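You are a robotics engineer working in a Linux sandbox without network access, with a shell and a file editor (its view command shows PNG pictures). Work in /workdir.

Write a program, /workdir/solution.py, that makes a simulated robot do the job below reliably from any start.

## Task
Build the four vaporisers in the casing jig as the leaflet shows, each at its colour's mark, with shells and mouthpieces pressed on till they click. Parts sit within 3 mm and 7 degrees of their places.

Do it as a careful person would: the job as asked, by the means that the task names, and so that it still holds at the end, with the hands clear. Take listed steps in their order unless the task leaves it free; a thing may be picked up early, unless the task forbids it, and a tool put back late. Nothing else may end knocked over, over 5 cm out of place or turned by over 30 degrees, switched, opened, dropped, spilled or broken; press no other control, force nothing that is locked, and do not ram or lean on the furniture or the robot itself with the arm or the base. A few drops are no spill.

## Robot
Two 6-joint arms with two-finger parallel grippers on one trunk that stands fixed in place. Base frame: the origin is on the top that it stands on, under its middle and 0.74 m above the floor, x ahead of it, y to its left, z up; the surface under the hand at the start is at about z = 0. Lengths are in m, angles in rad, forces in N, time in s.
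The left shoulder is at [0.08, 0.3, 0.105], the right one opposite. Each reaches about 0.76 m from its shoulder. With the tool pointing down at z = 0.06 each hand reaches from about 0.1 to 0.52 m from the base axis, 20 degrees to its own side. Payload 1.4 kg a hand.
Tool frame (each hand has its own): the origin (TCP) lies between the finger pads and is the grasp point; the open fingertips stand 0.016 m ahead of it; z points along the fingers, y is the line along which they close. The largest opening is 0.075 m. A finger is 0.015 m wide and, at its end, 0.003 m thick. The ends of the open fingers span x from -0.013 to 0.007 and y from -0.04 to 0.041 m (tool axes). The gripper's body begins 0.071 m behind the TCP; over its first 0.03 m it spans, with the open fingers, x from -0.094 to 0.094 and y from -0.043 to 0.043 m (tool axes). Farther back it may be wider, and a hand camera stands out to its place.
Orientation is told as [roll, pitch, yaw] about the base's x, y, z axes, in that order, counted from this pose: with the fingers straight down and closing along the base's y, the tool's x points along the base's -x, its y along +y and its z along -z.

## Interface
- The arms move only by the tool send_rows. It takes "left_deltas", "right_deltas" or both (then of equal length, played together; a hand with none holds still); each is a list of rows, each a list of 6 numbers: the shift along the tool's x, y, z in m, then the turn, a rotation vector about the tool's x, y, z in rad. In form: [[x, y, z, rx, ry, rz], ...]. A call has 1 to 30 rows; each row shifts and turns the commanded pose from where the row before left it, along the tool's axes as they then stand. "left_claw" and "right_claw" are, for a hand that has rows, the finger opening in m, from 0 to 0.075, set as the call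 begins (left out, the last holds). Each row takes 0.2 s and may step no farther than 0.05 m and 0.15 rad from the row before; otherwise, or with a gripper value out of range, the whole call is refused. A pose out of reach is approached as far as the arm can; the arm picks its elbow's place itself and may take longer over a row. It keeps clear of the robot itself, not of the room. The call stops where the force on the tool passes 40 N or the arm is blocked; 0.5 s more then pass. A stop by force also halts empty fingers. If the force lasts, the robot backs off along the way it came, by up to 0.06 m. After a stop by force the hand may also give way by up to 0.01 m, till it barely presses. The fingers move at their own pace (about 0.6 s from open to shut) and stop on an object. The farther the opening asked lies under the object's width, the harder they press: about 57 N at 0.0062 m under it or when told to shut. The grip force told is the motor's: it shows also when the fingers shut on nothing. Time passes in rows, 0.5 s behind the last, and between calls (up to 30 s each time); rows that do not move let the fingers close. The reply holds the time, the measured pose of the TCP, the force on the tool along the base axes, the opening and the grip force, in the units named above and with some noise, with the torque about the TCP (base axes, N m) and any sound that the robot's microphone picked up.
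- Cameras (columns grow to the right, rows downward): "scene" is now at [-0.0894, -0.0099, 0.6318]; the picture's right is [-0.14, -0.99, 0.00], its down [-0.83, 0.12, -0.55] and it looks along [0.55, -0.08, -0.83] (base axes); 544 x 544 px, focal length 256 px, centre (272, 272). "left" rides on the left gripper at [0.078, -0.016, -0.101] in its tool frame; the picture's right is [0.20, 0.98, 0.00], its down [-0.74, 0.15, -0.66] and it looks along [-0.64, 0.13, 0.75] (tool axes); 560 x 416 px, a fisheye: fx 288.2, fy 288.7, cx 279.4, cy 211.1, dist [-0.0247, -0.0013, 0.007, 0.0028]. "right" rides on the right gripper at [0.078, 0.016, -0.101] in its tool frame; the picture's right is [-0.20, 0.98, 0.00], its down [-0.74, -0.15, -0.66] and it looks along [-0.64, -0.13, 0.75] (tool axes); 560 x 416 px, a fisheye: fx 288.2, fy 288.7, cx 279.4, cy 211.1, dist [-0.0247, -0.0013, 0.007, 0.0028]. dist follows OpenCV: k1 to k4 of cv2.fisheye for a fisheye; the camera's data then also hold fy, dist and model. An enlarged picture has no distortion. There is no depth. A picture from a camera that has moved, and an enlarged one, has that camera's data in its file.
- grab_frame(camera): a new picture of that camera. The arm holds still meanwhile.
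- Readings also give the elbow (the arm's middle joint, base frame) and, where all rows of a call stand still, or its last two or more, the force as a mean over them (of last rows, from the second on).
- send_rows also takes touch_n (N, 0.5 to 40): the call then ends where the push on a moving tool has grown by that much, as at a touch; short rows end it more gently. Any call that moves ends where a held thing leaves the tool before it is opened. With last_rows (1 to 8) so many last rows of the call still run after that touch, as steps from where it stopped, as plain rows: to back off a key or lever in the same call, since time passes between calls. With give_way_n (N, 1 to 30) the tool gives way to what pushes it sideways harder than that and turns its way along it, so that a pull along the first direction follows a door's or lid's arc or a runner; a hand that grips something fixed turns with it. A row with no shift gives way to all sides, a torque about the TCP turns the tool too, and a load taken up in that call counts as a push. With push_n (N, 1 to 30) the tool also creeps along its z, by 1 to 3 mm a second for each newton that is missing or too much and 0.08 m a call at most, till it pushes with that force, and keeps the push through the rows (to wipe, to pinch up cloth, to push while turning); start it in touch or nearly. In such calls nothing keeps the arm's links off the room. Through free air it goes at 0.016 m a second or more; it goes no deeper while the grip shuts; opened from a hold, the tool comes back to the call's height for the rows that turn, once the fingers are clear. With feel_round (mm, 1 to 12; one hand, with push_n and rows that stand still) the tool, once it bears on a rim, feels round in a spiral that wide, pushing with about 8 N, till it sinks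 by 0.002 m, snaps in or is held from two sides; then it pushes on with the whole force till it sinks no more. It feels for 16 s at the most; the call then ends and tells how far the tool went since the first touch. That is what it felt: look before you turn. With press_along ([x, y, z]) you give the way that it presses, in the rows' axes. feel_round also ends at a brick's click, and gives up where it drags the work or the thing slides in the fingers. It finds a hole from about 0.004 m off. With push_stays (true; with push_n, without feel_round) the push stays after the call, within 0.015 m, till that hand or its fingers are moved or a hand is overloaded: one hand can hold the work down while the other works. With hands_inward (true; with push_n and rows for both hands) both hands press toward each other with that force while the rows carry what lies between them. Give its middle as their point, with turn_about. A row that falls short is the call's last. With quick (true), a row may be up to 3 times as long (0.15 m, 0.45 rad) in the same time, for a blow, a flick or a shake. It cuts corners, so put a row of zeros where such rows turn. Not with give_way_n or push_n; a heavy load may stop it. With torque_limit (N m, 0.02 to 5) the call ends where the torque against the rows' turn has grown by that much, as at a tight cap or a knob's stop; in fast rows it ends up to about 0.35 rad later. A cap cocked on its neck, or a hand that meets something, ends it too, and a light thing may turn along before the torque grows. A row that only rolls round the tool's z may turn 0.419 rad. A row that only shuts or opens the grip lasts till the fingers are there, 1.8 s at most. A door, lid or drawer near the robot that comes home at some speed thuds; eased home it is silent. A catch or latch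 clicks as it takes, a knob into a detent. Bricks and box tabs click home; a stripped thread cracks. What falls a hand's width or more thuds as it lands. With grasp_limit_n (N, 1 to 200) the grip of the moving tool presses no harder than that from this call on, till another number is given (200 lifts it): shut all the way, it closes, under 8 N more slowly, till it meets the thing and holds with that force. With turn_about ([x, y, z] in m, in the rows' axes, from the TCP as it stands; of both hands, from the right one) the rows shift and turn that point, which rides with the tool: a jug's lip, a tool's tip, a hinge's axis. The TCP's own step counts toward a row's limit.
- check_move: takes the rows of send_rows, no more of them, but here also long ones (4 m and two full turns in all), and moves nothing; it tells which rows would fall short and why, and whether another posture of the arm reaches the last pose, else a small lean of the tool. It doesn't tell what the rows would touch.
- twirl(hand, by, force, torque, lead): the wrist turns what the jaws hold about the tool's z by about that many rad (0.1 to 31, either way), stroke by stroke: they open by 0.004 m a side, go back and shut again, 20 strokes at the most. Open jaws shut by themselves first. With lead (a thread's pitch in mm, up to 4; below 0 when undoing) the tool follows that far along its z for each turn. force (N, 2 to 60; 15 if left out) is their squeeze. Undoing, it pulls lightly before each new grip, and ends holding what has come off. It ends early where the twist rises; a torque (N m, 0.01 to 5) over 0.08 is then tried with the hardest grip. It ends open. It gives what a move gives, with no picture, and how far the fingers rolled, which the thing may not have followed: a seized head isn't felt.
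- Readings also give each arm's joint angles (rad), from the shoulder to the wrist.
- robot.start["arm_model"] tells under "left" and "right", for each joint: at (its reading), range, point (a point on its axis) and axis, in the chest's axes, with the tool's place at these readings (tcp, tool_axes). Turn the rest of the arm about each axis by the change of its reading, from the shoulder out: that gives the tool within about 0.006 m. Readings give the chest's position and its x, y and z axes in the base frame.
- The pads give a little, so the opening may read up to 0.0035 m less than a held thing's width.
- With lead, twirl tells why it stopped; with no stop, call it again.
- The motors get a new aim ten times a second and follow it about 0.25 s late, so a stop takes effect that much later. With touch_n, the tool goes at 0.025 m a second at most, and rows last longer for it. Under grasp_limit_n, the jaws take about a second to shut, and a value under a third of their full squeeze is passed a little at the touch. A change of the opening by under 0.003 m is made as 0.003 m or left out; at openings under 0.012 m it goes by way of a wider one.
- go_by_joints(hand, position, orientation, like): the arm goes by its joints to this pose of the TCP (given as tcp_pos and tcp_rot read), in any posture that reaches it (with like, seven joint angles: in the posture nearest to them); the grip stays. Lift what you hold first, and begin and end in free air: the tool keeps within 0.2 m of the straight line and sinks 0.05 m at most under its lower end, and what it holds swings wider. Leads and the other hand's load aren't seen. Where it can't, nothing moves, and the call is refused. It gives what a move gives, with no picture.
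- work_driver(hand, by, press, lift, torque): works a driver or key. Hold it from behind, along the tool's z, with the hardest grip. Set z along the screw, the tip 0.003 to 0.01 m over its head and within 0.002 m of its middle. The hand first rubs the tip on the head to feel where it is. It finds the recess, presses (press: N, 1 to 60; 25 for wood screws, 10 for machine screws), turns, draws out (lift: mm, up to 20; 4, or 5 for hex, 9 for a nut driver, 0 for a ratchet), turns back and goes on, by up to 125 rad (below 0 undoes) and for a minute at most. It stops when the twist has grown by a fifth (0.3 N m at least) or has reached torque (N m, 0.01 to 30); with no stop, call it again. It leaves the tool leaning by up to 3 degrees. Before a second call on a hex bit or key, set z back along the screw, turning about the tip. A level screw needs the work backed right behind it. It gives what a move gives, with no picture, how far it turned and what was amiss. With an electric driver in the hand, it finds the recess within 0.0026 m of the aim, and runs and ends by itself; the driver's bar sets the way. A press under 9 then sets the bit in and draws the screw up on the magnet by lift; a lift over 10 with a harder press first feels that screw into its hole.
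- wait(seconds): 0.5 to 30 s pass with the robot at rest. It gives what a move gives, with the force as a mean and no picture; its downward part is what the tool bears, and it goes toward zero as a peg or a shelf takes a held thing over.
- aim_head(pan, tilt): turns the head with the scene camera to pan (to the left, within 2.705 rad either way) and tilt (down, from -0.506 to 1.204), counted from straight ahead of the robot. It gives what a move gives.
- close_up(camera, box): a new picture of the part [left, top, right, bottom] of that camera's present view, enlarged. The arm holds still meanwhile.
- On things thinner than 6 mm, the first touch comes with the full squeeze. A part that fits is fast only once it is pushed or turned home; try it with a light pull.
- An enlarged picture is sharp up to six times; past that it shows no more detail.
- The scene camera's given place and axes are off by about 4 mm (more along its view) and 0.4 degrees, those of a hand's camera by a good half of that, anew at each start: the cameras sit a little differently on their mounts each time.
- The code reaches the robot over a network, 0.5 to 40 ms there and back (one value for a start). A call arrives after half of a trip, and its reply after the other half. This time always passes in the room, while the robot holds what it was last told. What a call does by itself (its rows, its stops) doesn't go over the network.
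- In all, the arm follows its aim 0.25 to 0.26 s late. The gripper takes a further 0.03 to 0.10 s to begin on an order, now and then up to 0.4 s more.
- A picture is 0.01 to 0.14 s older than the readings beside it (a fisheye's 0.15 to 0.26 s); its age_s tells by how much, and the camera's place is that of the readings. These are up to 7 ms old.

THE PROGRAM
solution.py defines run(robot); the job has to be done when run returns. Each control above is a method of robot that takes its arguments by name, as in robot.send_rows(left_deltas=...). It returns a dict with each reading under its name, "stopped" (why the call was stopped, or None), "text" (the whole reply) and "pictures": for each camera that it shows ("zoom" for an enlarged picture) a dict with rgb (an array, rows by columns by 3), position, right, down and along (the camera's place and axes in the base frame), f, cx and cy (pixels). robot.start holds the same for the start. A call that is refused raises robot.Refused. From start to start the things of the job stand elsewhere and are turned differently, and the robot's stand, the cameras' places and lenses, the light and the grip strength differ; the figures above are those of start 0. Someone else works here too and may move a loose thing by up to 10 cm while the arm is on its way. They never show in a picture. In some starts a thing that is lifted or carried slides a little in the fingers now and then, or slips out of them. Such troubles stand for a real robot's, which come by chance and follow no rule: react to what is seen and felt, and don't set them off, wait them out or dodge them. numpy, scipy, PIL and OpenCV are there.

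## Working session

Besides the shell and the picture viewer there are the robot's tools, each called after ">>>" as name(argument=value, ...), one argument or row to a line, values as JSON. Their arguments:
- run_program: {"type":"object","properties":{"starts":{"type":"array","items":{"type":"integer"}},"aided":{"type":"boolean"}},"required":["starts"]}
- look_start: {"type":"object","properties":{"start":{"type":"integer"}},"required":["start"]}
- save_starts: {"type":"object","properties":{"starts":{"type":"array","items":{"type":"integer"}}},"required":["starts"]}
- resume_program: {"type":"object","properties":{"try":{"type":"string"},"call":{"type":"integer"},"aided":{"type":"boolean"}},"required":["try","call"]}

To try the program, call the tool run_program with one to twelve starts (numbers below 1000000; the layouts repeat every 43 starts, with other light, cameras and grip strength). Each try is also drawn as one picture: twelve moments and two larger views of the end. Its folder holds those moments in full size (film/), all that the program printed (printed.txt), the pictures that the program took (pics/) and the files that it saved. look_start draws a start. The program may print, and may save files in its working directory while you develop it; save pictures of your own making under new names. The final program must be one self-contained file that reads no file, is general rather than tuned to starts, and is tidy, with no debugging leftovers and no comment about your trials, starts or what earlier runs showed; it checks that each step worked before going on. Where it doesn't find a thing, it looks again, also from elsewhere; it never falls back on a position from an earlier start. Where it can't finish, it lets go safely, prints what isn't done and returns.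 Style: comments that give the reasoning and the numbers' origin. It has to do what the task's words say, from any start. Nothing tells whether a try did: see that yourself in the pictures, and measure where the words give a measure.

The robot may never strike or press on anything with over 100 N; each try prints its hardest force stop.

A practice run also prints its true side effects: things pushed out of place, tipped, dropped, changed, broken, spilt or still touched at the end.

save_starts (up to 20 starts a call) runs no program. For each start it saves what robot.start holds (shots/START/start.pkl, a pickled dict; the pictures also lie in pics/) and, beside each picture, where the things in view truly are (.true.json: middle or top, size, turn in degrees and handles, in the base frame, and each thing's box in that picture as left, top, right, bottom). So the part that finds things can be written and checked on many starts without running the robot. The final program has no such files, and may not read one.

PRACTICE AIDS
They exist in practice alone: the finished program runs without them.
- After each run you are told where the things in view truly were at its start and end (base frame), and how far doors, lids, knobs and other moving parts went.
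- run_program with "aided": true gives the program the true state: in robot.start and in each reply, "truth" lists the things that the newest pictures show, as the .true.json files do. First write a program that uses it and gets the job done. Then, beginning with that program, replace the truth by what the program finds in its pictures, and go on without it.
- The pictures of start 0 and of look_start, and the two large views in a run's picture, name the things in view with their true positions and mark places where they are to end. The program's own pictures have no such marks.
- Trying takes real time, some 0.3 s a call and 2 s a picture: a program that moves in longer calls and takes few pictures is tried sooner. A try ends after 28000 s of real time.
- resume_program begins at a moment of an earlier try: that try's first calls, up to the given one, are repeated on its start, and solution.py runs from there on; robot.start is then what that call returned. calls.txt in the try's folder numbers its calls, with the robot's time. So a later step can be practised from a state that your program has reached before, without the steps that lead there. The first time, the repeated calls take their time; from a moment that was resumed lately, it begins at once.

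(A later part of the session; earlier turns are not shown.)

>>> run_program(
  starts=[29,72,73,74,75,77,80,89,92,94],
  aided=false,
)

```text
start 29: the program ran to its end; ended at 1243 s after 1067 calls; force stops 0; side effects: none; picture: runs/034_start29/film.png
truly, at the start (base frame, m): red end cap middle [0.178, 0.242, 0.009], turned -89.0 degrees; padded core middle [0.37, -0.026, 0.04], turned 3.0 degrees; top seal middle [0.158, -0.233, 0.007], turned 19.0 degrees; yellow end cap middle [0.271, 0.312, 0.009], turned 54.0 degrees; padded core middle [0.47, -0.218, 0.04], turned -35.0 degrees; top seal middle [0.393, -0.218, 0.007], turned 98.0 degrees; blue end cap middle [0.483, 0.055, 0.009], turned 101.0 degrees; padded core middle [0.473, -0.307, 0.04], turned 133.0 degrees; top seal middle [0.362, -0.076, 0.007], turned 93.0 degrees; purple end cap middle [0.199, 0.026, 0.009], turned -133.0 degrees; padded core middle [0.163, -0.046, 0.04], turned 153.0 degrees; top seal middle [0.541, -0.251, 0.007], turned 17.0 degrees; red shell middle [0.482, 0.163, 0.012], turned -174.0 degrees; red mouthpiece middle [0.325, -0.212, 0.015], turned -95.0 degrees; yellow shell middle [0.366, 0.252, 0.012], turned -1.0 degrees; yellow mouthpiece middle [0.422, -0.28, 0.015], turned -100.0 degrees
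truly, at the end (base frame, m): red end cap middle [0.303, 0.083, 0.015], turned -88.0 degrees; padded core middle [0.303, 0.083, 0.049], turned -87.0 degrees; yellow end cap middle [0.303, 0.021, 0.015], turned -89.0 degrees; padded core middle [0.304, -0.103, 0.049], turned -90.0 degrees; top seal middle [0.303, 0.083, 0.087], turned 92.0 degrees; blue end cap middle [0.303, -0.041, 0.015], turned 90.0 degrees; padded core middle [0.303, -0.042, 0.049], turned -90.0 degrees; top seal middle [0.303, 0.02, 0.087], turned 91.0 degrees; purple end cap middle [0.303, -0.103, 0.015], turned -90.0 degrees; padded core middle [0.303, 0.021, 0.049], turned -89.0 degrees; top seal middle [0.303, -0.042, 0.087], turned 90.0 degrees; red shell middle [0.303, 0.083, 0.053], turned -88.0 degrees; red mouthpiece middle [0.303, 0.083, 0.1], turned -88.0 degrees; yellow shell middle [0.303, 0.021, 0.053], turned -89.0 degrees; yellow mouthpiece middle [0.303, 0.021, 0.1], turned -90.0 degrees; blue shell middle [0.303, -0.041, 0.053], turned 90.0 degrees
Looking again: the red mouthpiece does not go home.
All four vaporisers are built.

start 72: the program ran to its end; ended at 1245 s after 1105 calls; force stops 0; side effects: none; picture: runs/034_start72/film.png
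truly, at the start (base frame, m): red end cap middle [0.178, 0.242, 0.009], turned -89.0 degrees; padded core middle [0.37, -0.026, 0.04], turned 3.0 degrees; top seal middle [0.158, -0.233, 0.007], turned 19.0 degrees; yellow end cap middle [0.271, 0.312, 0.009], turned 54.0 degrees; padded core middle [0.47, -0.218, 0.04], turned -35.0 degrees; top seal middle [0.393, -0.218, 0.007], turned 98.0 degrees; blue end cap middle [0.483, 0.055, 0.009], turned 101.0 degrees; padded core middle [0.473, -0.307, 0.04], turned 133.0 degrees; top seal middle [0.362, -0.076, 0.007], turned 93.0 degrees; purple end cap middle [0.199, 0.026, 0.009], turned -133.0 degrees; padded core middle [0.163, -0.046, 0.04], turned 153.0 degrees; top seal middle [0.541, -0.251, 0.007], turned 17.0 degrees; red shell middle [0.482, 0.163, 0.012], turned -174.0 degrees; red mouthpiece middle [0.325, -0.212, 0.015], turned -95.0 degrees; yellow shell middle [0.366, 0.252, 0.012], turned -1.0 degrees; yellow mouthpiece middle [0.422, -0.28, 0.015], turned -100.0 degrees
truly, at the end (base frame, m): red end cap middle [0.303, 0.083, 0.015], turned -89.0 degrees; padded core middle [0.303, 0.021, 0.049], turned -90.0 degrees; yellow end cap middle [0.303, 0.021, 0.015], turned -90.0 degrees; padded core middle [0.303, -0.104, 0.049], turned -90.0 degrees; top seal middle [0.303, 0.083, 0.087], turned 90.0 degrees; blue end cap middle [0.303, -0.041, 0.015], turned 90.0 degrees; padded core middle [0.303, -0.042, 0.049], turned -91.0 degrees; top seal middle [0.303, 0.021, 0.087], turned 91.0 degrees; purple end cap middle [0.303, -0.103, 0.015], turned -90.0 degrees; padded core middle [0.303, 0.083, 0.049], turned -88.0 degrees; top seal middle [0.303, -0.042, 0.087], turned 89.0 degrees; red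 shell middle [0.303, 0.083, 0.053], turned -89.0 degrees; red mouthpiece middle [0.303, 0.083, 0.1], turned -89.0 degrees; yellow shell middle [0.303, 0.021, 0.053], turned 91.0 degrees; yellow mouthpiece middle [0.303, 0.021, 0.1], turned -89.0 degrees; blue shell middle [0.303, -0.041, 0.053], turned -90.0 degrees
Looking again: the fingers did not get hold of the top seal.
Looking again: the purple mouthpiece slipped out of the right hand.
Looking again: the blue mouthpiece slipped out of the right hand.
All four vaporisers are built.

start 73: the program ran to its end; ended at 1162 s after 1035 calls; force stops 0; side effects: none; picture: runs/034_start73/film.png
truly, at the start (base frame, m): red end cap middle [0.47, 0.116, 0.009], turned 174.0 degrees; padded core middle [0.512, 0.348, 0.04], turned -175.0 degrees; top seal middle [0.548, -0.177, 0.007], turned -7.0 degrees; yellow end cap middle [0.353, 0.152, 0.009], turned 129.0 degrees; padded core middle [0.183, 0.012, 0.04], turned -152.0 degrees; top seal middle [0.126, -0.048, 0.007], turned -84.0 degrees; blue end cap middle [0.208, 0.158, 0.009], turned -59.0 degrees; padded core middle [0.288, -0.086, 0.04], turned -146.0 degrees; top seal middle [0.134, -0.153, 0.007], turned 147.0 degrees; purple end cap middle [0.358, -0.043, 0.009], turned 69.0 degrees; padded core middle [0.484, 0.005, 0.04], turned -15.0 degrees; top seal middle [0.46, -0.192, 0.007], turned -166.0 degrees; red shell middle [0.482, 0.243, 0.012], turned 42.0 degrees; red mouthpiece middle [0.453, -0.106, 0.01], turned 38.0 degrees; yellow shell middle [0.334, 0.35, 0.012], turned -177.0 degrees; yellow mouthpiece middle [0.386, -0.151, 0.015], turned -95.0 degrees
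truly, at the end (base frame, m): red end cap middle [0.303, 0.183, 0.015], turned 90.0 degrees; padded core middle [0.304, -0.002, 0.049], turned -90.0 degrees; top seal middle [0.304, -0.002, 0.087], turned 90.0 degrees; yellow end cap middle [0.303, 0.121, 0.015], turned 91.0 degrees; padded core middle [0.303, 0.184, 0.049], turned -90.0 degrees; top seal middle [0.303, 0.184, 0.087], turned -90.0 degrees; blue end cap middle [0.303, 0.059, 0.015], turned -89.0 degrees; padded core middle [0.303, 0.059, 0.049], turned -88.0 degrees; top seal middle [0.303, 0.121, 0.087], turned 93.0 degrees; purple end cap middle [0.303, -0.003, 0.015], turned 90.0 degrees; top seal middle [0.303, 0.059, 0.087], turned -88.0 degrees; red shell middle [0.303, 0.183, 0.053], turned -90.0 degrees; red mouthpiece middle [0.303, 0.183, 0.1], turned -90.0 degrees; yellow shell middle [0.303, 0.121, 0.053], turned -88.0 degrees; yellow mouthpiece middle [0.303, 0.121, 0.1], turned -87.0 degrees; blue shell middle [0.303, 0.059, 0.053], turned 92.0 degrees
Looking again: the purple mouthpiece is not where it was seen.
All four vaporisers are built.

start 74: the program ran to its end; ended at 1260 s after 1124 calls; force stops 0; side effects: none; picture: runs/034_start74/film.png
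truly, at the start (base frame, m): red end cap middle [0.176, -0.115, 0.009], turned 4.0 degrees; padded core middle [0.393, 0.044, 0.04], turned 79.0 degrees; top seal middle [0.355, -0.223, 0.007], turned -160.0 degrees; yellow end cap middle [0.152, -0.181, 0.009], turned -15.0 degrees; padded core middle [0.29, 0.094, 0.04], turned 154.0 degrees; top seal middle [0.187, -0.27, 0.007], turned 131.0 degrees; blue end cap middle [0.092, 0.064, 0.009], turned 71.0 degrees; padded core middle [0.205, -0.053, 0.04], turned -136.0 degrees; top seal middle [0.191, -0.476, 0.007], turned 74.0 degrees; purple end cap middle [0.287, -0.025, 0.009], turned 122.0 degrees; padded core middle [0.291, -0.511, 0.04], turned -61.0 degrees; top seal middle [0.472, -0.291, 0.007], turned -99.0 degrees; red shell middle [0.476, -0.013, 0.012], turned -164.0 degrees; red mouthpiece middle [0.336, -0.448, 0.01], turned -146.0 degrees; yellow shell middle [0.27, 0.038, 0.037], turned -65.0 degrees; yellow mouthpiece middle [0.505, -0.494, 0.01], turned -129.0 degrees
truly, at the end (base frame, m): red end cap middle [0.303, -0.117, 0.015], turned 89.0 degrees; top seal middle [0.303, -0.303, 0.087], turned 90.0 degrees; yellow end cap middle [0.303, -0.179, 0.015], turned 89.0 degrees; top seal middle [0.303, -0.241, 0.087], turned -91.0 degrees; blue end cap middle [0.303, -0.241, 0.015], turned 90.0 degrees; padded core middle [0.303, -0.117, 0.049], turned -91.0 degrees; top seal middle [0.303, -0.117, 0.087], turned -93.0 degrees; purple end cap middle [0.303, -0.303, 0.015], turned -90.0 degrees; padded core middle [0.302, -0.178, 0.049], turned -91.0 degrees; top seal middle [0.303, -0.179, 0.087], turned -91.0 degrees; red shell middle [0.303, -0.117, 0.053], turned 89.0 degrees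; red mouthpiece middle [0.303, -0.117, 0.1], turned -93.0 degrees; yellow shell middle [0.303, -0.179, 0.053], turned -91.0 degrees; yellow mouthpiece middle [0.303, -0.179, 0.1], turned -91.0 degrees; blue shell middle [0.303, -0.241, 0.053], turned 90.0 degrees; blue mouthpiece middle [0.303, -0.241, 0.1], turned -91.0 degrees
Looking again: the top seal is not where it was seen.
All four vaporisers are built.

start 75: the program ran to its end; ended at 1201 s after 991 calls; force stops 0; side effects: none; picture: runs/034_start75/film.png
truly, at the start (base frame, m): red end cap middle [0.162, 0.141, 0.009], turned -161.0 degrees; padded core middle [0.453, 0.291, 0.04], turned -96.0 degrees; top seal middle [0.219, -0.219, 0.007], turned -34.0 degrees; yellow end cap middle [0.47, 0.235, 0.009], turned -155.0 degrees; padded core middle [0.287, -0.251, 0.04], turned -79.0 degrees; top seal middle [0.366, -0.375, 0.007], turned -87.0 degrees; blue end cap middle [0.127, 0.212, 0.009], turned -75.0 degrees; padded core middle [0.477, -0.135, 0.04], turned 19.0 degrees; top seal middle [0.111, -0.031, 0.007], turned 49.0 degrees; purple end cap middle [0.179, 0.259, 0.009], turned 112.0 degrees; padded core middle [0.325, -0.136, 0.046], turned -143.0 degrees; red shell middle [0.484, 0.109, 0.012], turned -16.0 degrees; red mouthpiece middle [0.365, -0.286, 0.01], turned -158.0 degrees; yellow shell middle [0.262, 0.252, 0.012], turned 43.0 degrees; yellow mouthpiece middle [0.594, -0.293, 0.01], turned 116.0 degrees; blue shell middle [0.338, 0.144, 0.012], turned 38.0 degrees
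truly, at the end (base frame, m): red end cap middle [0.303, 0.083, 0.015], turned 90.0 degrees; top seal middle [0.303, -0.041, 0.087], turned 90.0 degrees; padded core middle [0.303, 0.022, 0.049], turned -90.0 degrees; top seal middle [0.303, 0.021, 0.087], turned 89.0 degrees; blue end cap middle [0.303, -0.041, 0.015], turned 90.0 degrees; padded core middle [0.303, -0.104, 0.049], turned -89.0 degrees; top seal middle [0.304, 0.083, 0.087], turned 90.0 degrees; purple end cap middle [0.303, -0.103, 0.015], turned -91.0 degrees; padded core middle [0.304, 0.084, 0.049], turned -90.0 degrees; red shell middle [0.303, 0.083, 0.053], turned -90.0 degrees; red mouthpiece middle [0.304, 0.083, 0.1], turned -90.0 degrees; yellow shell middle [0.303, 0.021, 0.053], turned -89.0 degrees; yellow mouthpiece middle [0.303, 0.021, 0.1], turned -88.0 degrees; blue shell middle [0.303, -0.041, 0.053], turned 90.0 degrees; blue mouthpiece middle [0.303, -0.041, 0.1], turned -91.0 degrees; purple shell middle [0.303, -0.103, 0.053], turned -91.0 degrees
All four vaporisers are built.

start 77: the program ran to its end; ended at 1171 s after 1023 calls; force stops 0; side effects: none; picture: runs/034_start77/film.png
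truly, at the start (base frame, m): red end cap middle [0.133, 0.135, 0.009], turned -37.0 degrees; padded core middle [0.29, -0.193, 0.009], turned 0.0 degrees; top seal middle [0.214, 0.044, 0.007], turned -108.0 degrees; yellow end cap middle [0.507, 0.307, 0.009], turned -11.0 degrees; padded core middle [0.153, 0.066, 0.04], turned 96.0 degrees; top seal middle [0.107, -0.163, 0.007], turned 32.0 degrees; blue end cap middle [0.441, 0.179, 0.009], turned -3.0 degrees; padded core middle [0.401, -0.329, 0.04], turned 30.0 degrees; top seal middle [0.367, -0.137, 0.007], turned 6.0 degrees; purple end cap middle [0.353, 0.07, 0.009], turned 134.0 degrees; padded core middle [0.368, -0.067, 0.04], turned 150.0 degrees; top seal middle [0.274, -0.244, 0.007], turned 162.0 degrees; red shell middle [0.272, 0.206, 0.012], turned -82.0 degrees; red mouthpiece middle [0.457, -0.226, 0.01], turned -11.0 degrees; yellow shell middle [0.355, 0.289, 0.012], turned 45.0 degrees; yellow mouthpiece middle [0.607, -0.226, 0.01], turned 141.0 degrees
truly, at the end (base frame, m): red end cap middle [0.303, 0.083, 0.015], turned -89.0 degrees; padded core middle [0.304, -0.104, 0.049], turned -91.0 degrees; top seal middle [0.303, 0.083, 0.087], turned -89.0 degrees; padded core middle [0.303, 0.022, 0.049], turned -89.0 degrees; padded core middle [0.303, -0.041, 0.049], turned -91.0 degrees; top seal middle [0.303, 0.021, 0.087], turned 91.0 degrees; purple end cap middle [0.303, -0.103, 0.015], turned 89.0 degrees; padded core middle [0.303, 0.083, 0.049], turned -89.0 degrees; top seal middle [0.303, -0.041, 0.087], turned -91.0 degrees; red shell middle [0.303, 0.083, 0.053], turned -89.0 degrees; red mouthpiece middle [0.303, 0.083, 0.1], turned -89.0 degrees; yellow shell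 middle [0.303, 0.021, 0.053], turned 91.0 degrees; yellow mouthpiece middle [0.303, 0.021, 0.1], turned -88.0 degrees; blue shell middle [0.303, -0.041, 0.053], turned 89.0 degrees; blue mouthpiece middle [0.303, -0.041, 0.1], turned 89.0 degrees; purple shell middle [0.303, -0.103, 0.053], turned -91.0 degrees
Looking again: the blue shell slipped out of the left hand.
Looking again: the blue shell slipped out of the left hand.
All four vaporisers are built.

start 80: the program ran to its end; ended at 1223 s after 1020 calls; force stops 0; side effects: none; picture: runs/034_start80/film.png
truly, at the start (base frame, m): red end cap middle [0.559, 0.309, 0.009], turned 53.0 degrees; padded core middle [0.221, 0.093, 0.04], turned 152.0 degrees; top seal middle [0.186, -0.124, 0.007], turned 128.0 degrees; yellow end cap middle [0.263, 0.31, 0.009], turned 33.0 degrees; padded core middle [0.121, -0.011, 0.04], turned 20.0 degrees; top seal middle [0.5, -0.371, 0.007], turned 144.0 degrees; blue end cap middle [0.114, 0.175, 0.009], turned -24.0 degrees; padded core middle [0.114, 0.072, 0.04], turned 7.0 degrees; top seal middle [0.208, -0.064, 0.007], turned -90.0 degrees; purple end cap middle [0.153, 0.308, 0.009], turned -105.0 degrees; padded core middle [0.118, -0.152, 0.04], turned 175.0 degrees; top seal middle [0.472, -0.204, 0.007], turned 99.0 degrees; red shell middle [0.425, 0.175, 0.012], turned -48.0 degrees; red mouthpiece middle [0.423, -0.198, 0.01], turned 48.0 degrees; yellow shell middle [0.236, 0.153, 0.037], turned -120.0 degrees; yellow mouthpiece middle [0.326, -0.355, 0.01], turned 84.0 degrees
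truly, at the end (base frame, m): padded core middle [0.303, -0.042, 0.049], turned -89.0 degrees; top seal middle [0.303, 0.084, 0.087], turned 93.0 degrees; yellow end cap middle [0.303, 0.021, 0.015], turned 90.0 degrees; padded core middle [0.303, 0.021, 0.049], turned -89.0 degrees; top seal middle [0.303, -0.042, 0.087], turned -91.0 degrees; blue end cap middle [0.303, -0.041, 0.015], turned -90.0 degrees; padded core middle [0.303, 0.084, 0.049], turned -89.0 degrees; top seal middle [0.303, 0.021, 0.087], turned -89.0 degrees; purple end cap middle [0.303, -0.103, 0.015], turned -89.0 degrees; top seal middle [0.303, -0.104, 0.087], turned 89.0 degrees; red shell middle [0.303, 0.083, 0.053], turned 91.0 degrees; red mouthpiece middle [0.303, 0.083, 0.1], turned -89.0 degrees; yellow shell middle [0.303, 0.021, 0.053], turned 91.0 degrees; yellow mouthpiece middle [0.303, 0.021, 0.1], turned -89.0 degrees; blue shell middle [0.303, -0.041, 0.053], turned -90.0 degrees; blue mouthpiece middle [0.303, -0.041, 0.1], turned 89.0 degrees
All four vaporisers are built.

start 89: the program ran to its end; ended at 1395 s after 1194 calls; force stops 4, the hardest at 50 N; side effects: none; picture: runs/034_start89/film.png
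truly, at the start (base frame, m): red end cap middle [0.242, 0.093, 0.009], turned -170.0 degrees; padded core middle [0.368, -0.067, 0.04], turned 11.0 degrees; top seal middle [0.474, -0.571, 0.007], turned 142.0 degrees; yellow end cap middle [0.356, -0.221, 0.009], turned -128.0 degrees; padded core middle [0.531, -0.452, 0.04], turned 55.0 degrees; blue end cap middle [0.473, 0.044, 0.009], turned -82.0 degrees; padded core middle [0.379, -0.308, 0.021], turned -71.0 degrees; top seal middle [0.187, -0.231, 0.007], turned -100.0 degrees; purple end cap middle [0.072, 0.077, 0.009], turned -153.0 degrees; padded core middle [0.242, -0.228, 0.04], turned -95.0 degrees; top seal middle [0.168, -0.141, 0.007], turned -164.0 degrees; red shell middle [0.453, -0.041, 0.012], turned -156.0 degrees; red mouthpiece middle [0.301, -0.438, 0.01], turned -110.0 degrees; yellow shell middle [0.353, 0.094, 0.012], turned 22.0 degrees; yellow mouthpiece middle [0.446, -0.383, 0.015], turned -124.0 degrees; blue shell middle [0.231, -0.021, 0.012], turned 26.0 degrees
truly, at the end (base frame, m): red end cap middle [0.303, -0.117, 0.015], turned -90.0 degrees; padded core middle [0.304, -0.18, 0.049], turned -90.0 degrees; top seal middle [0.303, -0.179, 0.087], turned -92.0 degrees; yellow end cap middle [0.303, -0.179, 0.015], turned -90.0 degrees; padded core middle [0.303, -0.241, 0.049], turned -91.0 degrees; top seal middle [0.24, -0.079, 0.081], turned -3.0 degrees; blue end cap middle [0.303, -0.241, 0.015], turned -91.0 degrees; padded core middle [0.24, -0.08, 0.043], turned -3.0 degrees; top seal middle [0.303, -0.241, 0.087], turned -91.0 degrees; padded core middle [0.303, -0.117, 0.049], turned -90.0 degrees; top seal middle [0.303, -0.117, 0.087], turned -90.0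 degrees; red shell middle [0.303, -0.117, 0.053], turned 90.0 degrees; red mouthpiece middle [0.303, -0.117, 0.1], turned -91.0 degrees; yellow shell middle [0.303, -0.179, 0.053], turned -90.0 degrees; yellow mouthpiece middle [0.303, -0.179, 0.1], turned -91.0 degrees; blue shell middle [0.303, -0.241, 0.053], turned 89.0 degrees
Looking again: no shell that is still needed can be gripped.
Looking again: the purple shell slipped out of the right hand.
Looking again: the top seal slipped out of the right hand.
Looking again: the purple mouthpiece does not go home.
Looking again: the purple mouthpiece does not go home.
Looking again: the right arm stopped on its way: stopped in row 17 (right hand): the force on the tool passed its limit at 44 N (the readings are from after the stop); the commanded pose is now the measured one.
Looking again: the right arm stopped on its way: stopped in row 3 (right hand): the force on the tool passed its limit at 44 N (the readings are from after the stop); the commanded pose is now the measured one.
Looking again: the right arm stopped on its way: stopped in row 3 (right hand): the force on the tool passed its limit at 50 N (the readings are from after the stop); the commanded pose is now the measured one.
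Looking again: no end cap that is still needed can be found.
Not done: purple from its end cap on.

start 92: the program ran to its end; ended at 1255 s after 1033 calls; force stops 0; side effects: none; picture: runs/034_start92/film.png
truly, at the start (base frame, m): red end cap middle [0.163, 0.208, 0.009], turned -56.0 degrees; padded core middle [0.159, 0.116, 0.009], turned -71.0 degrees; top seal middle [0.302, -0.189, 0.007], turned 53.0 degrees; yellow end cap middle [0.098, 0.145, 0.009], turned -92.0 degrees; padded core middle [0.406, -0.15, 0.009], turned -153.0 degrees; top seal middle [-0.001, -0.194, 0.007], turned -3.0 degrees; blue end cap middle [0.304, 0.353, 0.009], turned 66.0 degrees; padded core middle [0.238, -0.359, 0.04], turned 49.0 degrees; top seal middle [0.457, -0.26, 0.007], turned -141.0 degrees; purple end cap middle [0.152, 0.049, 0.009], turned 95.0 degrees; padded core middle [0.124, 0.0, 0.04], turned -7.0 degrees; top seal middle [0.121, -0.137, 0.007], turned -177.0 degrees; red shell middle [0.402, 0.19, 0.012], turned 26.0 degrees; red mouthpiece middle [0.367, -0.148, 0.01], turned 144.0 degrees; yellow shell middle [0.284, 0.256, 0.012], turned 96.0 degrees; yellow mouthpiece middle [0.283, -0.285, 0.015], turned -124.0 degrees
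truly, at the end (base frame, m): red end cap middle [0.253, 0.133, 0.015], turned -89.0 degrees; padded core middle [0.253, -0.053, 0.049], turned -91.0 degrees; top seal middle [0.253, 0.071, 0.087], turned 90.0 degrees; yellow end cap middle [0.253, 0.071, 0.015], turned -89.0 degrees; padded core middle [0.254, 0.01, 0.049], turned -89.0 degrees; blue end cap middle [0.253, 0.009, 0.015], turned 91.0 degrees; top seal middle [0.254, 0.009, 0.087], turned -90.0 degrees; purple end cap middle [0.253, -0.053, 0.015], turned 89.0 degrees; padded core middle [0.254, 0.133, 0.049], turned -89.0 degrees; red shell middle [0.253, 0.133, 0.053], turned 91.0 degrees; red mouthpiece middle [0.253, 0.133, 0.1], turned 92.0 degrees; yellow shell middle [0.253, 0.071, 0.053], turned 91.0 degrees; yellow mouthpiece middle [0.253, 0.071, 0.1], turned -89.0 degrees; blue shell middle [0.253, 0.009, 0.053], turned 92.0 degrees; blue mouthpiece middle [0.253, 0.009, 0.1], turned -87.0 degrees; purple shell middle [0.253, -0.053, 0.053], turned 90.0 degrees
Looking again: the purple mouthpiece does not go home.
All four vaporisers are built.

start 94: the program ran to its end; ended at 1128 s after 954 calls; force stops 0; side effects: none; picture: runs/034_start94/film.png
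truly, at the start (base frame, m): red end cap middle [0.183, 0.168, 0.009], turned -37.0 degrees; padded core middle [0.136, 0.035, 0.04], turned 28.0 degrees; top seal middle [0.263, -0.283, 0.007], turned -50.0 degrees; yellow end cap middle [0.359, -0.16, 0.009], turned 169.0 degrees; padded core middle [0.156, 0.093, 0.04], turned -23.0 degrees; top seal middle [0.149, -0.024, 0.007], turned 51.0 degrees; blue end cap middle [0.285, 0.171, 0.009], turned -14.0 degrees; padded core middle [0.244, 0.081, 0.04], turned 99.0 degrees; top seal middle [0.355, 0.069, 0.007], turned 180.0 degrees; purple end cap middle [0.145, -0.081, 0.009], turned -39.0 degrees; padded core middle [0.078, -0.159, 0.04], turned 126.0 degrees; top seal middle [0.132, -0.132, 0.007], turned -16.0 degrees; red shell middle [0.36, 0.126, 0.037], turned -74.0 degrees; red mouthpiece middle [0.444, -0.234, 0.01], turned -162.0 degrees; yellow shell middle [0.276, 0.239, 0.037], turned -85.0 degrees; yellow mouthpiece middle [0.422, -0.401, 0.01], turned -174.0 degrees
truly, at the end (base frame, m): red end cap middle [0.303, 0.083, 0.015], turned -90.0 degrees; padded core middle [0.303, 0.021, 0.049], turned -89.0 degrees; top seal middle [0.303, 0.021, 0.087], turned 90.0 degrees; yellow end cap middle [0.303, 0.021, 0.015], turned -89.0 degrees; padded core middle [0.303, 0.083, 0.049], turned -90.0 degrees; top seal middle [0.303, -0.041, 0.087], turned 87.0 degrees; blue end cap middle [0.303, -0.041, 0.015], turned -91.0 degrees; padded core middle [0.303, -0.102, 0.049], turned -90.0 degrees; top seal middle [0.303, 0.083, 0.087], turned 92.0 degrees; purple end cap middle [0.303, -0.103, 0.015], turned 90.0 degrees; top seal middle [0.302, -0.102, 0.087], turned 89.0 degrees; red shell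 middle [0.303, 0.083, 0.053], turned -89.0 degrees; red mouthpiece middle [0.303, 0.083, 0.1], turned -89.0 degrees; yellow shell middle [0.303, 0.021, 0.053], turned -89.0 degrees; yellow mouthpiece middle [0.303, 0.021, 0.1], turned 90.0 degrees; blue shell middle [0.303, -0.041, 0.053], turned -91.0 degrees
All four vaporisers are built.
```

```bash
cd /workdir && grep -nE "MOVE|REPLAN|TROUBLE|doubt|scene;|   [!?] |found" runs/034_start89/dev.txt | cut -c1-230 | tail -75; ls runs/034_start89 | head -80
```

```text
667: 742 1123 TROUBLE the purple shell slipped out of the right hand
672: 746 1133 found purple shell [226.  13.  12.] tilt 90 
673: 746 1133    #125 scene; missing []
675: 746 1135 MOVE purple shell left cost 5.8 width 38 height 60 lean 96 via tilt 90 at [235.  32.]
694: 772 1170 MOVE purple shell right cost 2.7 width 38 height 60 lean 42 via tilt 0 at [370. -20.]
703: 790 1193 REPLAN purple shell right cost 2.1 width 38 height 60 lean 30 via tilt 0 at [145. -65.]
714: 805 1213    #134 scene; missing ['purple shell']
715: 805 1213    #135 scene; missing ['purple shell']
716: 805 1214 MOVE purple shell right cost 0.6 width 38 height 60 lean 12 final
720: 812 1222 found purple shell [159. -69.  37.] tilt 0 
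721: 812 1222    #137 scene; missing []
725: 812 1226 MOVE purple shell right cost 0.5 width 38 height 60 lean 12 final
767: 854 1281    ! heard: snap
777: 862 1294    #145 scene; missing []
779: 862 1301 MOVE top seal right cost 1.4 width 10 height 10 lean 6 final
806: 892 1348 MOVE top seal right cost 1.5 width 10 height 10 lean 12 final
834: 924 1400 MOVE top seal right cost 1.6 width 10 height 10 lean 0 final
863: 953 1441 MOVE top seal right cost 4.2 width 16 height 10 lean 30 via tilt 0 at [ 160. -500.]
877: 975 1468 MOVE top seal right cost 1.5 width 10 height 10 lean 0 final
885: 987 1481    ! stopped in row 7 (right hand): the held thing left the tool; the commanded pose is now the measured one
886: 987 1481 TROUBLE the top seal slipped out of the right hand
891: 992 1489 found top seal [ 270. -459.    7.] tilt 1 
892: 992 1489    #167 scene; missing []
894: 992 1490 MOVE top seal right cost 1.7 width 16 height 10 lean 6 final
928:1022 1535    #173 scene; missing []
930:1022 1550 MOVE yellow mouthpiece right cost 0.2 width 10 height 27 lean 12 final
956:1051 1584    ! heard: snap
962:1056 1605 MOVE blue mouthpiece right cost 0.4 width 10 height 27 lean 12 final
987:1083 1641    ! heard: snap
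993:1087 1650 MOVE red mouthpiece right cost 3.6 width 38 height 9 lean 60 via tilt 24 at [ 289. -429.]
1011:1114 1682 MOVE red mouthpiece right cost 0.1 width 10 height 27 lean 12 final
1037:1143 1720    ! heard: snap
1043:1147 1728 MOVE purple mouthpiece right cost 6.8 width 38 height 9 lean 126 via tilt 111 at [ 333. -513.]
1060:1178 1769 found purple mouthpiece [ 340. -502.   10.] tilt 111 
1061:1178 1769    #197 scene; missing []
1064:1178 1771 found purple mouthpiece [ 340. -502.   10.] tilt 110 askew
1065:1178 1771    #199 scene; missing []
1068:1178 1774 MOVE purple mouthpiece right cost 4.6 width 38 height 9 lean 72 via tilt 24 at [ 340. -493.]
1083:1203 1809 found purple mouthpiece [ 339. -491.   16.] tilt 1 
1084:1203 1809    #205 scene; missing []
1087:1203 1812 found purple mouthpiece [ 340. -490.   17.] tilt 3 askew
1088:1203 1812    #207 scene; missing []
1091:1203 1814 MOVE purple mouthpiece right cost 0.6 width 10 height 27 lean 12 final
1094:1209 1820 MOVE purple mouthpiece right cost 0.6 width 10 height 27 lean 12 final
1127:1237 1885    ! stopped in row 2 (right hand): the force on the tool passed its limit at 41 N (the readings are from after the stop); the commanded pose is now the measured one
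1128:1242 1892 TROUBLE the purple mouthpiece does not go home
1136:1252 1906    #215 scene; missing []
1138:1252 1906 MOVE purple mouthpiece right cost 2.1 width 23 height 24 lean 12 final
1142:1262 1916    ! heard: snap
1160:1277 1940 TROUBLE the purple mouthpiece does not go home
1161:1277 1942 REPLAN purple mouthpiece right cost 3.1 width 23 height 24 lean 12 via tilt 0 at [ 190. -110.]
1163:1284 1953    ! stopped in row 17 (right hand): the force on the tool passed its limit at 44 N (the readings are from after the stop); the commanded pose is now the measured one
1164:1284 1953 TROUBLE the right arm stopped on its way: stopped in row 17 (right hand): the force on the tool passed its limit at 44 N (the readings are from after the stop); the commanded pose is now the measured one
1165:1284 1955 REPLAN purple mouthpiece right cost 3.1 width 23 height 24 lean 12 via tilt 0 at [ 190. -110.]
1167:1287 1959    ! stopped in row 3 (right hand): the force on the tool passed its limit at 44 N (the readings are from after the stop); the commanded pose is now the measured one
1168:1287 1959 TROUBLE the right arm stopped on its way: stopped in row 3 (right hand): the force on the tool passed its limit at 44 N (the readings are from after the stop); the commanded pose is now the measured one
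1169:1287 1960 REPLAN purple mouthpiece right cost 3.1 width 23 height 24 lean 12 via tilt 0 at [ 190. -110.]
1171:1290 1965    ! stopped in row 3 (right hand): the force on the tool passed its limit at 50 N (the readings are from after the stop); the commanded pose is now the measured one
1172:1290 1965 TROUBLE the right arm stopped on its way: stopped in row 3 (right hand): the force on the tool passed its limit at 50 N (the readings are from after the stop); the commanded pose is now the measured one
1173:1291 1966    ! stopped in row 2 (right hand): the force on the tool changed by as much as was asked; the commanded pose now lies on the row's line, as far along as the tool got
1178:1298 1978    doubt red mouthpiece 0.60 78 (0.8 -0.2 -1.1)mm (-0.2 0.5 0.5)deg
1179:1298 1978    doubt purple shell 0.00 148 (0.0 0.0 -0.0)mm (-0.0 -0.0 -0.0)deg
1200:1306 1991    #227 scene; missing ['purple end cap', 'core', 'purple shell', 'top seal', 'purple mouthpiece']
1201:1312 1997    #228 scene; missing ['purple end cap', 'core', 'purple shell', 'top seal', 'purple mouthpiece']
1202:1318 2011    #229 scene; missing ['purple end cap', 'core', 'purple shell', 'top seal', 'purple mouthpiece']
1203:1329 2020    #230 scene; missing ['purple end cap', 'core', 'purple shell', 'top seal', 'purple mouthpiece']
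1204:1336 2030    #231 scene; missing ['purple end cap', 'core', 'purple shell', 'top seal', 'purple mouthpiece']
1205:1344 2040    #232 scene; missing ['purple end cap', 'core', 'purple shell', 'top seal', 'purple mouthpiece']
1206:1348 2045    #233 scene; missing ['purple end cap', 'core', 'purple shell', 'top seal', 'purple mouthpiece']
1207:1359 2055    #234 scene; missing ['purple end cap', 'core', 'purple shell', 'top seal', 'purple mouthpiece']
1208:1363 2061    #235 scene; missing ['purple end cap', 'core', 'purple shell', 'top seal', 'purple mouthpiece']
1209:1368 2068    #236 scene; missing ['purple end cap', 'core', 'purple shell', 'top seal', 'purple mouthpiece']
1210:1374 2073    #237 scene; missing ['purple end cap', 'core', 'purple shell', 'top seal', 'purple mouthpiece']
1212:1374 2073 TROUBLE no end cap that is still needed can be found
1227:1387 2095    #242 scene; missing ['purple end cap', 'core', 'purple shell', 'top seal', 'purple mouthpiece']
calls.txt
ck0057.pkl
ck0067.pkl
ck0080.pkl
ck0090.pkl
ck0103.pkl
ck0115.pkl
ck0128.pkl
ck0140.pkl
ck0156.pkl
ck0166.pkl
ck0176.pkl
ck0196.pkl
ck0207.pkl
ck0228.pkl
ck0241.pkl
ck0275.pkl
ck0288.pkl
ck0308.pkl
ck0325.pkl
ck0335.pkl
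ck0346.pkl
ck0366.pkl
ck0396.pkl
ck0412.pkl
ck0441.pkl
ck0473.pkl
ck0494.pkl
ck0516.pkl
ck0538.pkl
ck0589.pkl
ck0599.pkl
ck0610.pkl
ck0641.pkl
ck0653.pkl
ck0675.pkl
ck0702.pkl
ck0735.pkl
ck0745.pkl
ck0756.pkl
ck0769.pkl
ck0781.pkl
ck0796.pkl
ck0807.pkl
ck0823.pkl
ck0834.pkl
ck0861.pkl
ck0871.pkl
ck0886.pkl
ck0896.pkl
ck0906.pkl
ck0923.pkl
ck0933.pkl
ck0951.pkl
ck0961.pkl
ck0982.pkl
ck1000.pkl
ck1013.pkl
ck1038.pkl
ck1061.pkl
ck1098.pkl
ck1106.pkl
ck1176.pkl
ck1192.pkl
dev.txt
film
film.png
fits
pics
printed.txt
replies.pkl
solution.py
```

View /workdir/runs/034_start89/film.png

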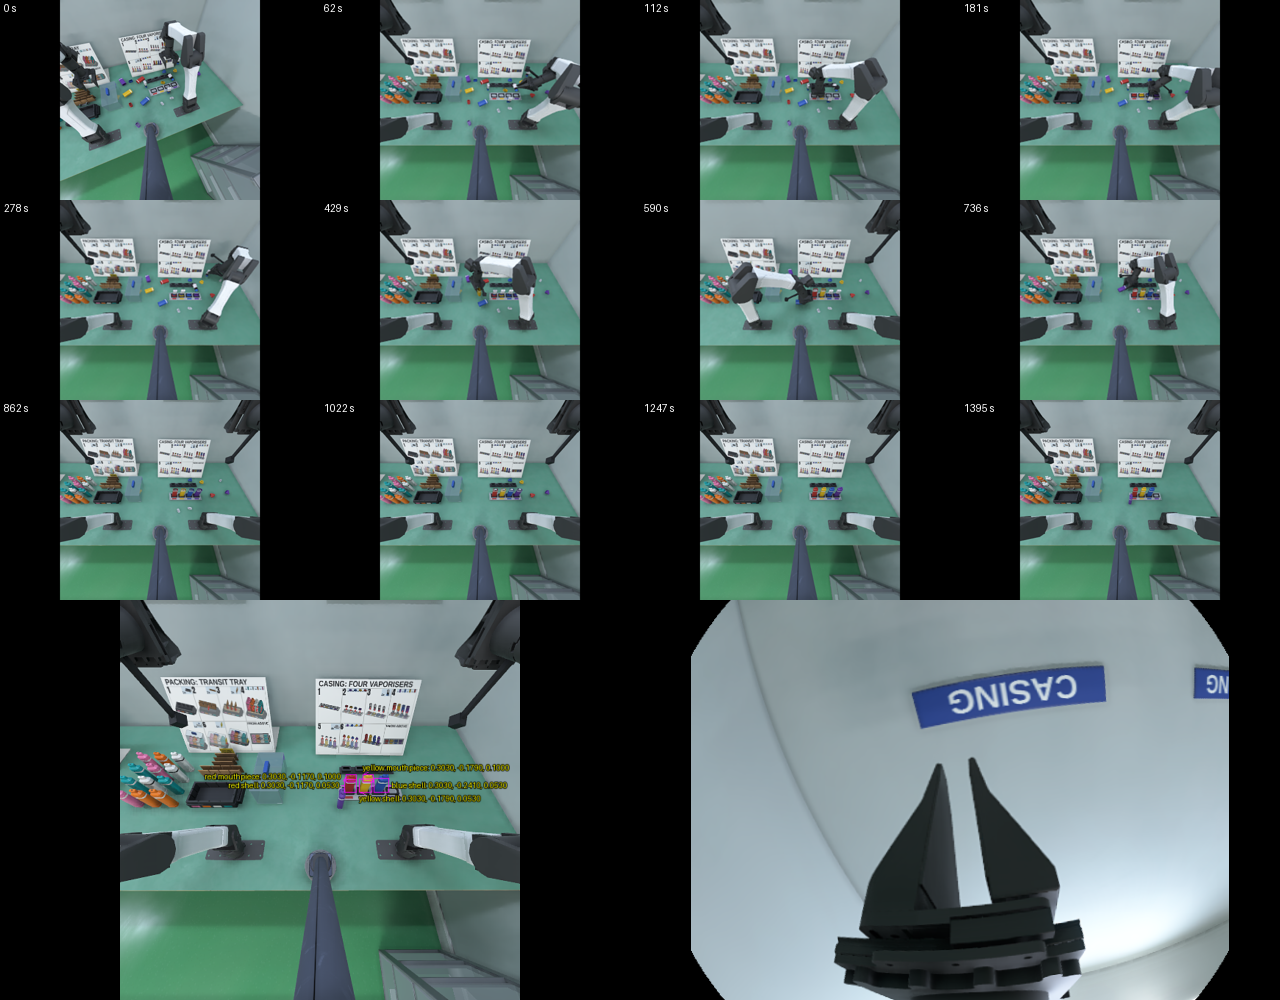

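```bash
cd /workdir && sed -n 1091,1200p runs/034_start89/dev.txt | cut -c1-210
```

```text
1203 1814 MOVE purple mouthpiece right cost 0.6 width 10 height 27 lean 12 final
1209 1820    #209 purple mouthpiece sup 0.87 n 220
1209 1820    sharp 0.71 surprise 5.9 (1.5 1.1 -0.2)mm (-4.4 -0.9 10.5)deg
1209 1820 MOVE purple mouthpiece right cost 0.6 width 10 height 27 lean 12 final
1210 1823    #210 purple mouthpiece sup 0.91 n 228
1210 1823    sharp 0.77 surprise 1.6 (0.5 0.5 -0.3)mm (-0.7 0.0 0.4)deg
1212 1825    closing (-0.5 -0.4 0.3)mm (-0.0 -0.2 0.0)deg [-0.7  0.2  0.9]
1213 1827    width 9.7 of 10.4 54.4 [-0.48 -0.14  1.38]
1215 1832    in hand (-0.5 -0.3 -0.5)mm (0.4 -0.6 0.3)deg step (-0.5 -0.3 -0.5)mm (0.4 -0.6 0.3)deg sharp 0.73
1215 1832    #211 held sup 0.92 n 189
1215 1832    carry 13 rows, top 188
1218 1839    CK 1061 hover purple mouthpiece 298 MB
1218 1840    jig (-0.1 0.4 0.4)mm (-0.1 0.0 0.0)deg sd (0.1 0.3 0.4)mm (0.1 0.2 0.0)deg
1218 1840    in hand (-0.5 0.0 -0.6)mm (-0.2 -0.9 0.4)deg step (-0.0 0.4 -0.1)mm (-0.6 -0.3 0.0)deg sharp 0.62
1218 1840    base (-0.5 -0.1 -0.3)mm (-0.3 -0.8 -1.4)deg
1218 1840    #212 aim sup 0.99 n 349 sup 0.83 n 186 sup 0.93 n 255
1220 1844    jig (0.2 -0.1 0.2)mm (-0.0 0.0 -0.0)deg sd (0.1 0.3 0.4)mm (0.1 0.2 0.0)deg
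1220 1845    still 0.79 0.62 42 moved 0.80 0.60 43 (0.1 -0.1 -0.9)mm (0.3 -0.3 0.4)deg
1220 1845    in hand (-0.5 -0.0 -0.6)mm (-0.1 -0.9 0.5)deg step (-0.0 -0.1 -0.0)mm (0.1 0.0 0.1)deg sharp 0.62
1220 1845    base (-0.5 -0.1 -0.3)mm (-0.4 -0.9 -1.3)deg
1220 1845    #213 aim sup 0.98 n 357 sup 0.79 n 187 sup 0.87 n 231
1224 1851    peck 0 (-0.0 -0.4 6.4)mm (0.1 -0.2 -0.0)deg [-0.5  0.1  0.5]
1225 1852       sink 3.0 (-0.3 -0.6 -2.7)mm (-0.2 -0.1 -0.1)deg [-0.8  0.9  0.7]
1226 1854       sink 4.5 (-0.8 -0.6 -4.8)mm (-0.3 -0.1 0.0)deg [ 0.5 -1.2  3. ]
1227 1856       sink 6.0 (-1.7 -0.5 -4.9)mm (-0.4 -0.1 0.0)deg [ 0.2 -0.5  3.3]
1228 1858       sink 8.0 (-2.1 -2.7 -5.8)mm (-1.0 -0.0 -0.1)deg [ 0.2  0.3 10.7]
1228 1858    lowered True lip 5.0 (3.5 -1.9 1.1)mm (0.1 -1.0 -0.1)deg [ 0.2  0.3 10.7]
1229 1861       press (-2.0 -3.8 0.8)mm (0.0 0.0 0.0)deg [-1.2 -0.2 12.8] []
1230 1864       press (-2.0 -3.3 0.7)mm (0.0 0.0 0.0)deg [-1.2  0.  11.9] []
1231 1867       press (-2.1 -3.1 0.4)mm (0.0 0.0 0.0)deg [-0.6 -0.1 18.7] []
1232 1870       press (-2.9 -4.6 -1.0)mm (0.0 0.0 0.0)deg [ 1.2  0.  22.2] []
1232 1873       press (-3.0 -4.0 -2.5)mm (0.0 0.0 0.0)deg [ 0.  0. 22.] []
1234 1875       press (-4.2 -4.5 -3.8)mm (0.0 0.0 0.0)deg [-0.7  1.6 24.4] []
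1234 1878       press (-4.6 -4.0 -4.1)mm (0.0 0.0 0.0)deg [-0.1  0.4 27.7] []
1236 1880       press (-4.9 -4.0 -4.4)mm (0.0 0.0 0.0)deg [ 0.4  0.9 31.4] []
1236 1883       press (-4.6 -4.6 -4.8)mm (0.0 0.0 0.0)deg [-0.5  1.7 33.8] []
1237 1885    ! stopped in row 2 (right hand): the force on the tool passed its limit at 41 N (the readings are from after the stop); the commanded pose is now the measured one
1242 1892 TROUBLE the purple mouthpiece does not go home
1247 1901 jig support 0.9869796847011837
1247 1901 rack 0.9359949775263275 (0.1 -0.2 -0.1)mm (-0.0 -0.0 -0.0)deg
1247 1901 leaflet 0.9811320754716981 (-7.0 18.8 -0.4)mm (0.1 0.0 -1.1)deg
1247 1901 lid 0.9911257459321207 (0.5 -2.8 0.1)mm (0.0 -0.0 -0.0)deg
1252 1906    jig (0.0 0.2 0.2)mm (-0.0 0.0 -0.0)deg sd (0.2 0.1 0.5)mm (0.2 0.2 0.1)deg
1252 1906    #214 built sup 0.98 n 411 sup 0.88 n 220
1252 1906    built (0.3 1.1 0.1)mm (-0.4 -0.1 -0.6)deg mark 0.00 []
1252 1906    #215 scene; missing []
1252 1906    CK 1098 stock 298 MB
1252 1906 MOVE purple mouthpiece right cost 2.1 width 23 height 24 lean 12 final
1259 1913    #216 purple mouthpiece sup 0.89 n 216
1259 1913    sharp 0.78 surprise 1.5 (-0.1 0.1 -1.0)mm (0.0 -0.3 0.4)deg
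1262 1915    closing (0.1 -0.1 -0.3)mm (-0.1 -0.4 -0.0)deg [-1.  -0.7 -1. ]
1262 1916    ! heard: snap
1262 1916    width 21.6 of 23.0 54.1 [ 0.13 -0.11  1.08]
1262 1916    CK 1106 hover purple mouthpiece 298 MB
1262 1918    jig (-0.3 -0.2 -0.1)mm (-0.0 -0.0 -0.0)deg sd (0.2 0.1 0.4)mm (0.2 0.2 0.1)deg
1262 1918    in hand (-0.2 0.0 0.7)mm (0.1 0.6 -0.4)deg step (-0.2 0.0 0.7)mm (0.1 0.6 -0.4)deg sharp 0.63
1262 1918    base (0.1 -0.4 -0.9)mm (-0.2 0.6 0.2)deg
1262 1918    #217 aim sup 0.99 n 444 sup 0.82 n 178 sup 0.94 n 198
1264 1920       sink 2.0 (0.1 0.0 -0.4)mm (-0.0 -0.1 -0.0)deg [1.7 0.3 5.3]
1264 1920    lowered True lip 5.0 (-0.1 0.2 -0.4)mm (-0.2 -0.3 0.2)deg [1.7 0.3 5.3]
1265 1921       press (-0.1 -0.1 -0.9)mm (0.0 0.0 0.0)deg [-0.5 -0.2 10.8] []
1266 1923       press (-0.3 -0.0 -1.5)mm (0.0 0.0 0.0)deg [-0.1  0.3 16.4] []
1267 1924       press (-0.3 -0.0 -1.9)mm (0.0 0.0 0.0)deg [-0.1  0.6 19.4] []
1268 1926       press (-0.2 -0.6 -2.7)mm (0.0 0.0 0.0)deg [-0.9  0.3 20.1] []
1270 1928       press (-0.8 0.1 -4.4)mm (0.0 0.0 0.0)deg [-0.9 -0.6 22.9] []
1271 1930       press (-2.2 -0.2 -5.6)mm (0.0 0.0 0.0)deg [ 0.4 -0.3 23.4] []
1272 1932       press (-2.7 0.2 -6.1)mm (0.0 0.0 0.0)deg [-0.2 -0.2 26. ] []
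1273 1933       press (-2.8 1.2 -6.6)mm (0.0 0.0 0.0)deg [-1.3 -0.3 31.8] []
1274 1935       press (-2.8 0.6 -7.1)mm (0.0 0.0 0.0)deg [-1.7  0.3 36.5] []
1277 1940 TROUBLE the purple mouthpiece does not go home
1277 1942 REPLAN purple mouthpiece right cost 3.1 width 23 height 24 lean 12 via tilt 0 at [ 190. -110.]
1277 1945    carry 16 rows, top 226
1284 1953    ! stopped in row 17 (right hand): the force on the tool passed its limit at 44 N (the readings are from after the stop); the commanded pose is now the measured one
1284 1953 TROUBLE the right arm stopped on its way: stopped in row 17 (right hand): the force on the tool passed its limit at 44 N (the readings are from after the stop); the commanded pose is now the measured 
1284 1955 REPLAN purple mouthpiece right cost 3.1 width 23 height 24 lean 12 via tilt 0 at [ 190. -110.]
1284 1957    carry 2 rows, top 86
1287 1959    ! stopped in row 3 (right hand): the force on the tool passed its limit at 44 N (the readings are from after the stop); the commanded pose is now the measured one
1287 1959 TROUBLE the right arm stopped on its way: stopped in row 3 (right hand): the force on the tool passed its limit at 44 N (the readings are from after the stop); the commanded pose is now the measured o
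1287 1960 REPLAN purple mouthpiece right cost 3.1 width 23 height 24 lean 12 via tilt 0 at [ 190. -110.]
1287 1963    carry 2 rows, top 86
1290 1965    ! stopped in row 3 (right hand): the force on the tool passed its limit at 50 N (the readings are from after the stop); the commanded pose is now the measured one
1290 1965 TROUBLE the right arm stopped on its way: stopped in row 3 (right hand): the force on the tool passed its limit at 50 N (the readings are from after the stop); the commanded pose is now the measured o
1291 1966    ! stopped in row 2 (right hand): the force on the tool changed by as much as was asked; the commanded pose now lies on the row's line, as far along as the tool got
1298 1977 jig support 0.909672190792469
1298 1978 rack 0.9323264730118522 (0.1 -0.2 -0.1)mm (-0.0 -0.0 -0.1)deg
1298 1978 leaflet 1.0 (-7.0 19.0 -0.2)mm (0.0 0.0 -1.1)deg
1298 1978 lid 0.9916749031291471 (0.7 -2.5 -0.0)mm (0.0 -0.0 -0.1)deg
1298 1978    doubt red mouthpiece 0.60 78 (0.8 -0.2 -1.1)mm (-0.2 0.5 0.5)deg
1298 1978    doubt purple shell 0.00 148 (0.0 0.0 -0.0)mm (-0.0 -0.0 -0.0)deg
1303 1983    jig (0.0 0.2 0.1)mm (-0.0 0.0 0.0)deg sd (0.2 0.1 0.5)mm (0.2 0.2 0.1)deg
1303 1983    #218 built sup 0.98 n 427 sup 0.00 n 236
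1303 1983    built (-0.3 0.2 0.2)mm (-0.0 -0.0 -0.4)deg mark 0.00 []
1303 1984    #219 on its way sup 0.00 n 236
1303 1984    at (-0.4 -0.1 2.7)mm (0.2 0.8 -0.7)deg
1303 1984    #220 built sup 0.98 n 427 sup 0.00 n 120
1303 1984    built (0.0 -0.0 -0.0)mm (0.0 -0.0 -0.0)deg mark 0.00 []
1306 1987    jig (0.2 0.3 0.1)mm (-0.0 0.0 0.0)deg sd (0.2 0.1 0.4)mm (0.2 0.2 0.1)deg
1306 1987    #221 built sup 0.99 n 434 sup 0.00 n 235
1306 1987    built (0.1 0.0 0.1)mm (0.0 0.2 0.1)deg mark 0.00 []
1306 1988    #222 on its way sup 0.00 n 234
1306 1988    at (0.5 -0.2 2.6)mm (-0.2 -1.7 0.5)deg
1306 1988    #223 built sup 0.99 n 434 sup 0.00 n 140
1306 1988    built (0.0 -0.0 -0.0)mm (-0.0 -0.0 0.0)deg mark 0.00 []
1306 1989    #224 built sup 0.99 n 434 sup 0.00 n 298
1306 1989    built (-0.2 0.6 0.8)mm (-0.5 0.1 -0.4)deg mark 0.00 []
1306 1989    #225 built sup 0.99 n 434 sup 0.04 n 260
1306 1989    built (0.5 -1.0 -0.8)mm (0.6 0.1 0.3)deg mark -0.20 []
1306 1989    #226 built sup 0.99 n 434 sup 0.00 n 197
1306 1989    built (-0.5 -1.3 -0.7)mm (0.2 -0.1 -0.3)deg mark 0.00 []
1306 1991    #227 scene; missing ['purple end cap', 'core', 'purple shell', 'top seal', 'purple mouthpiece']
```

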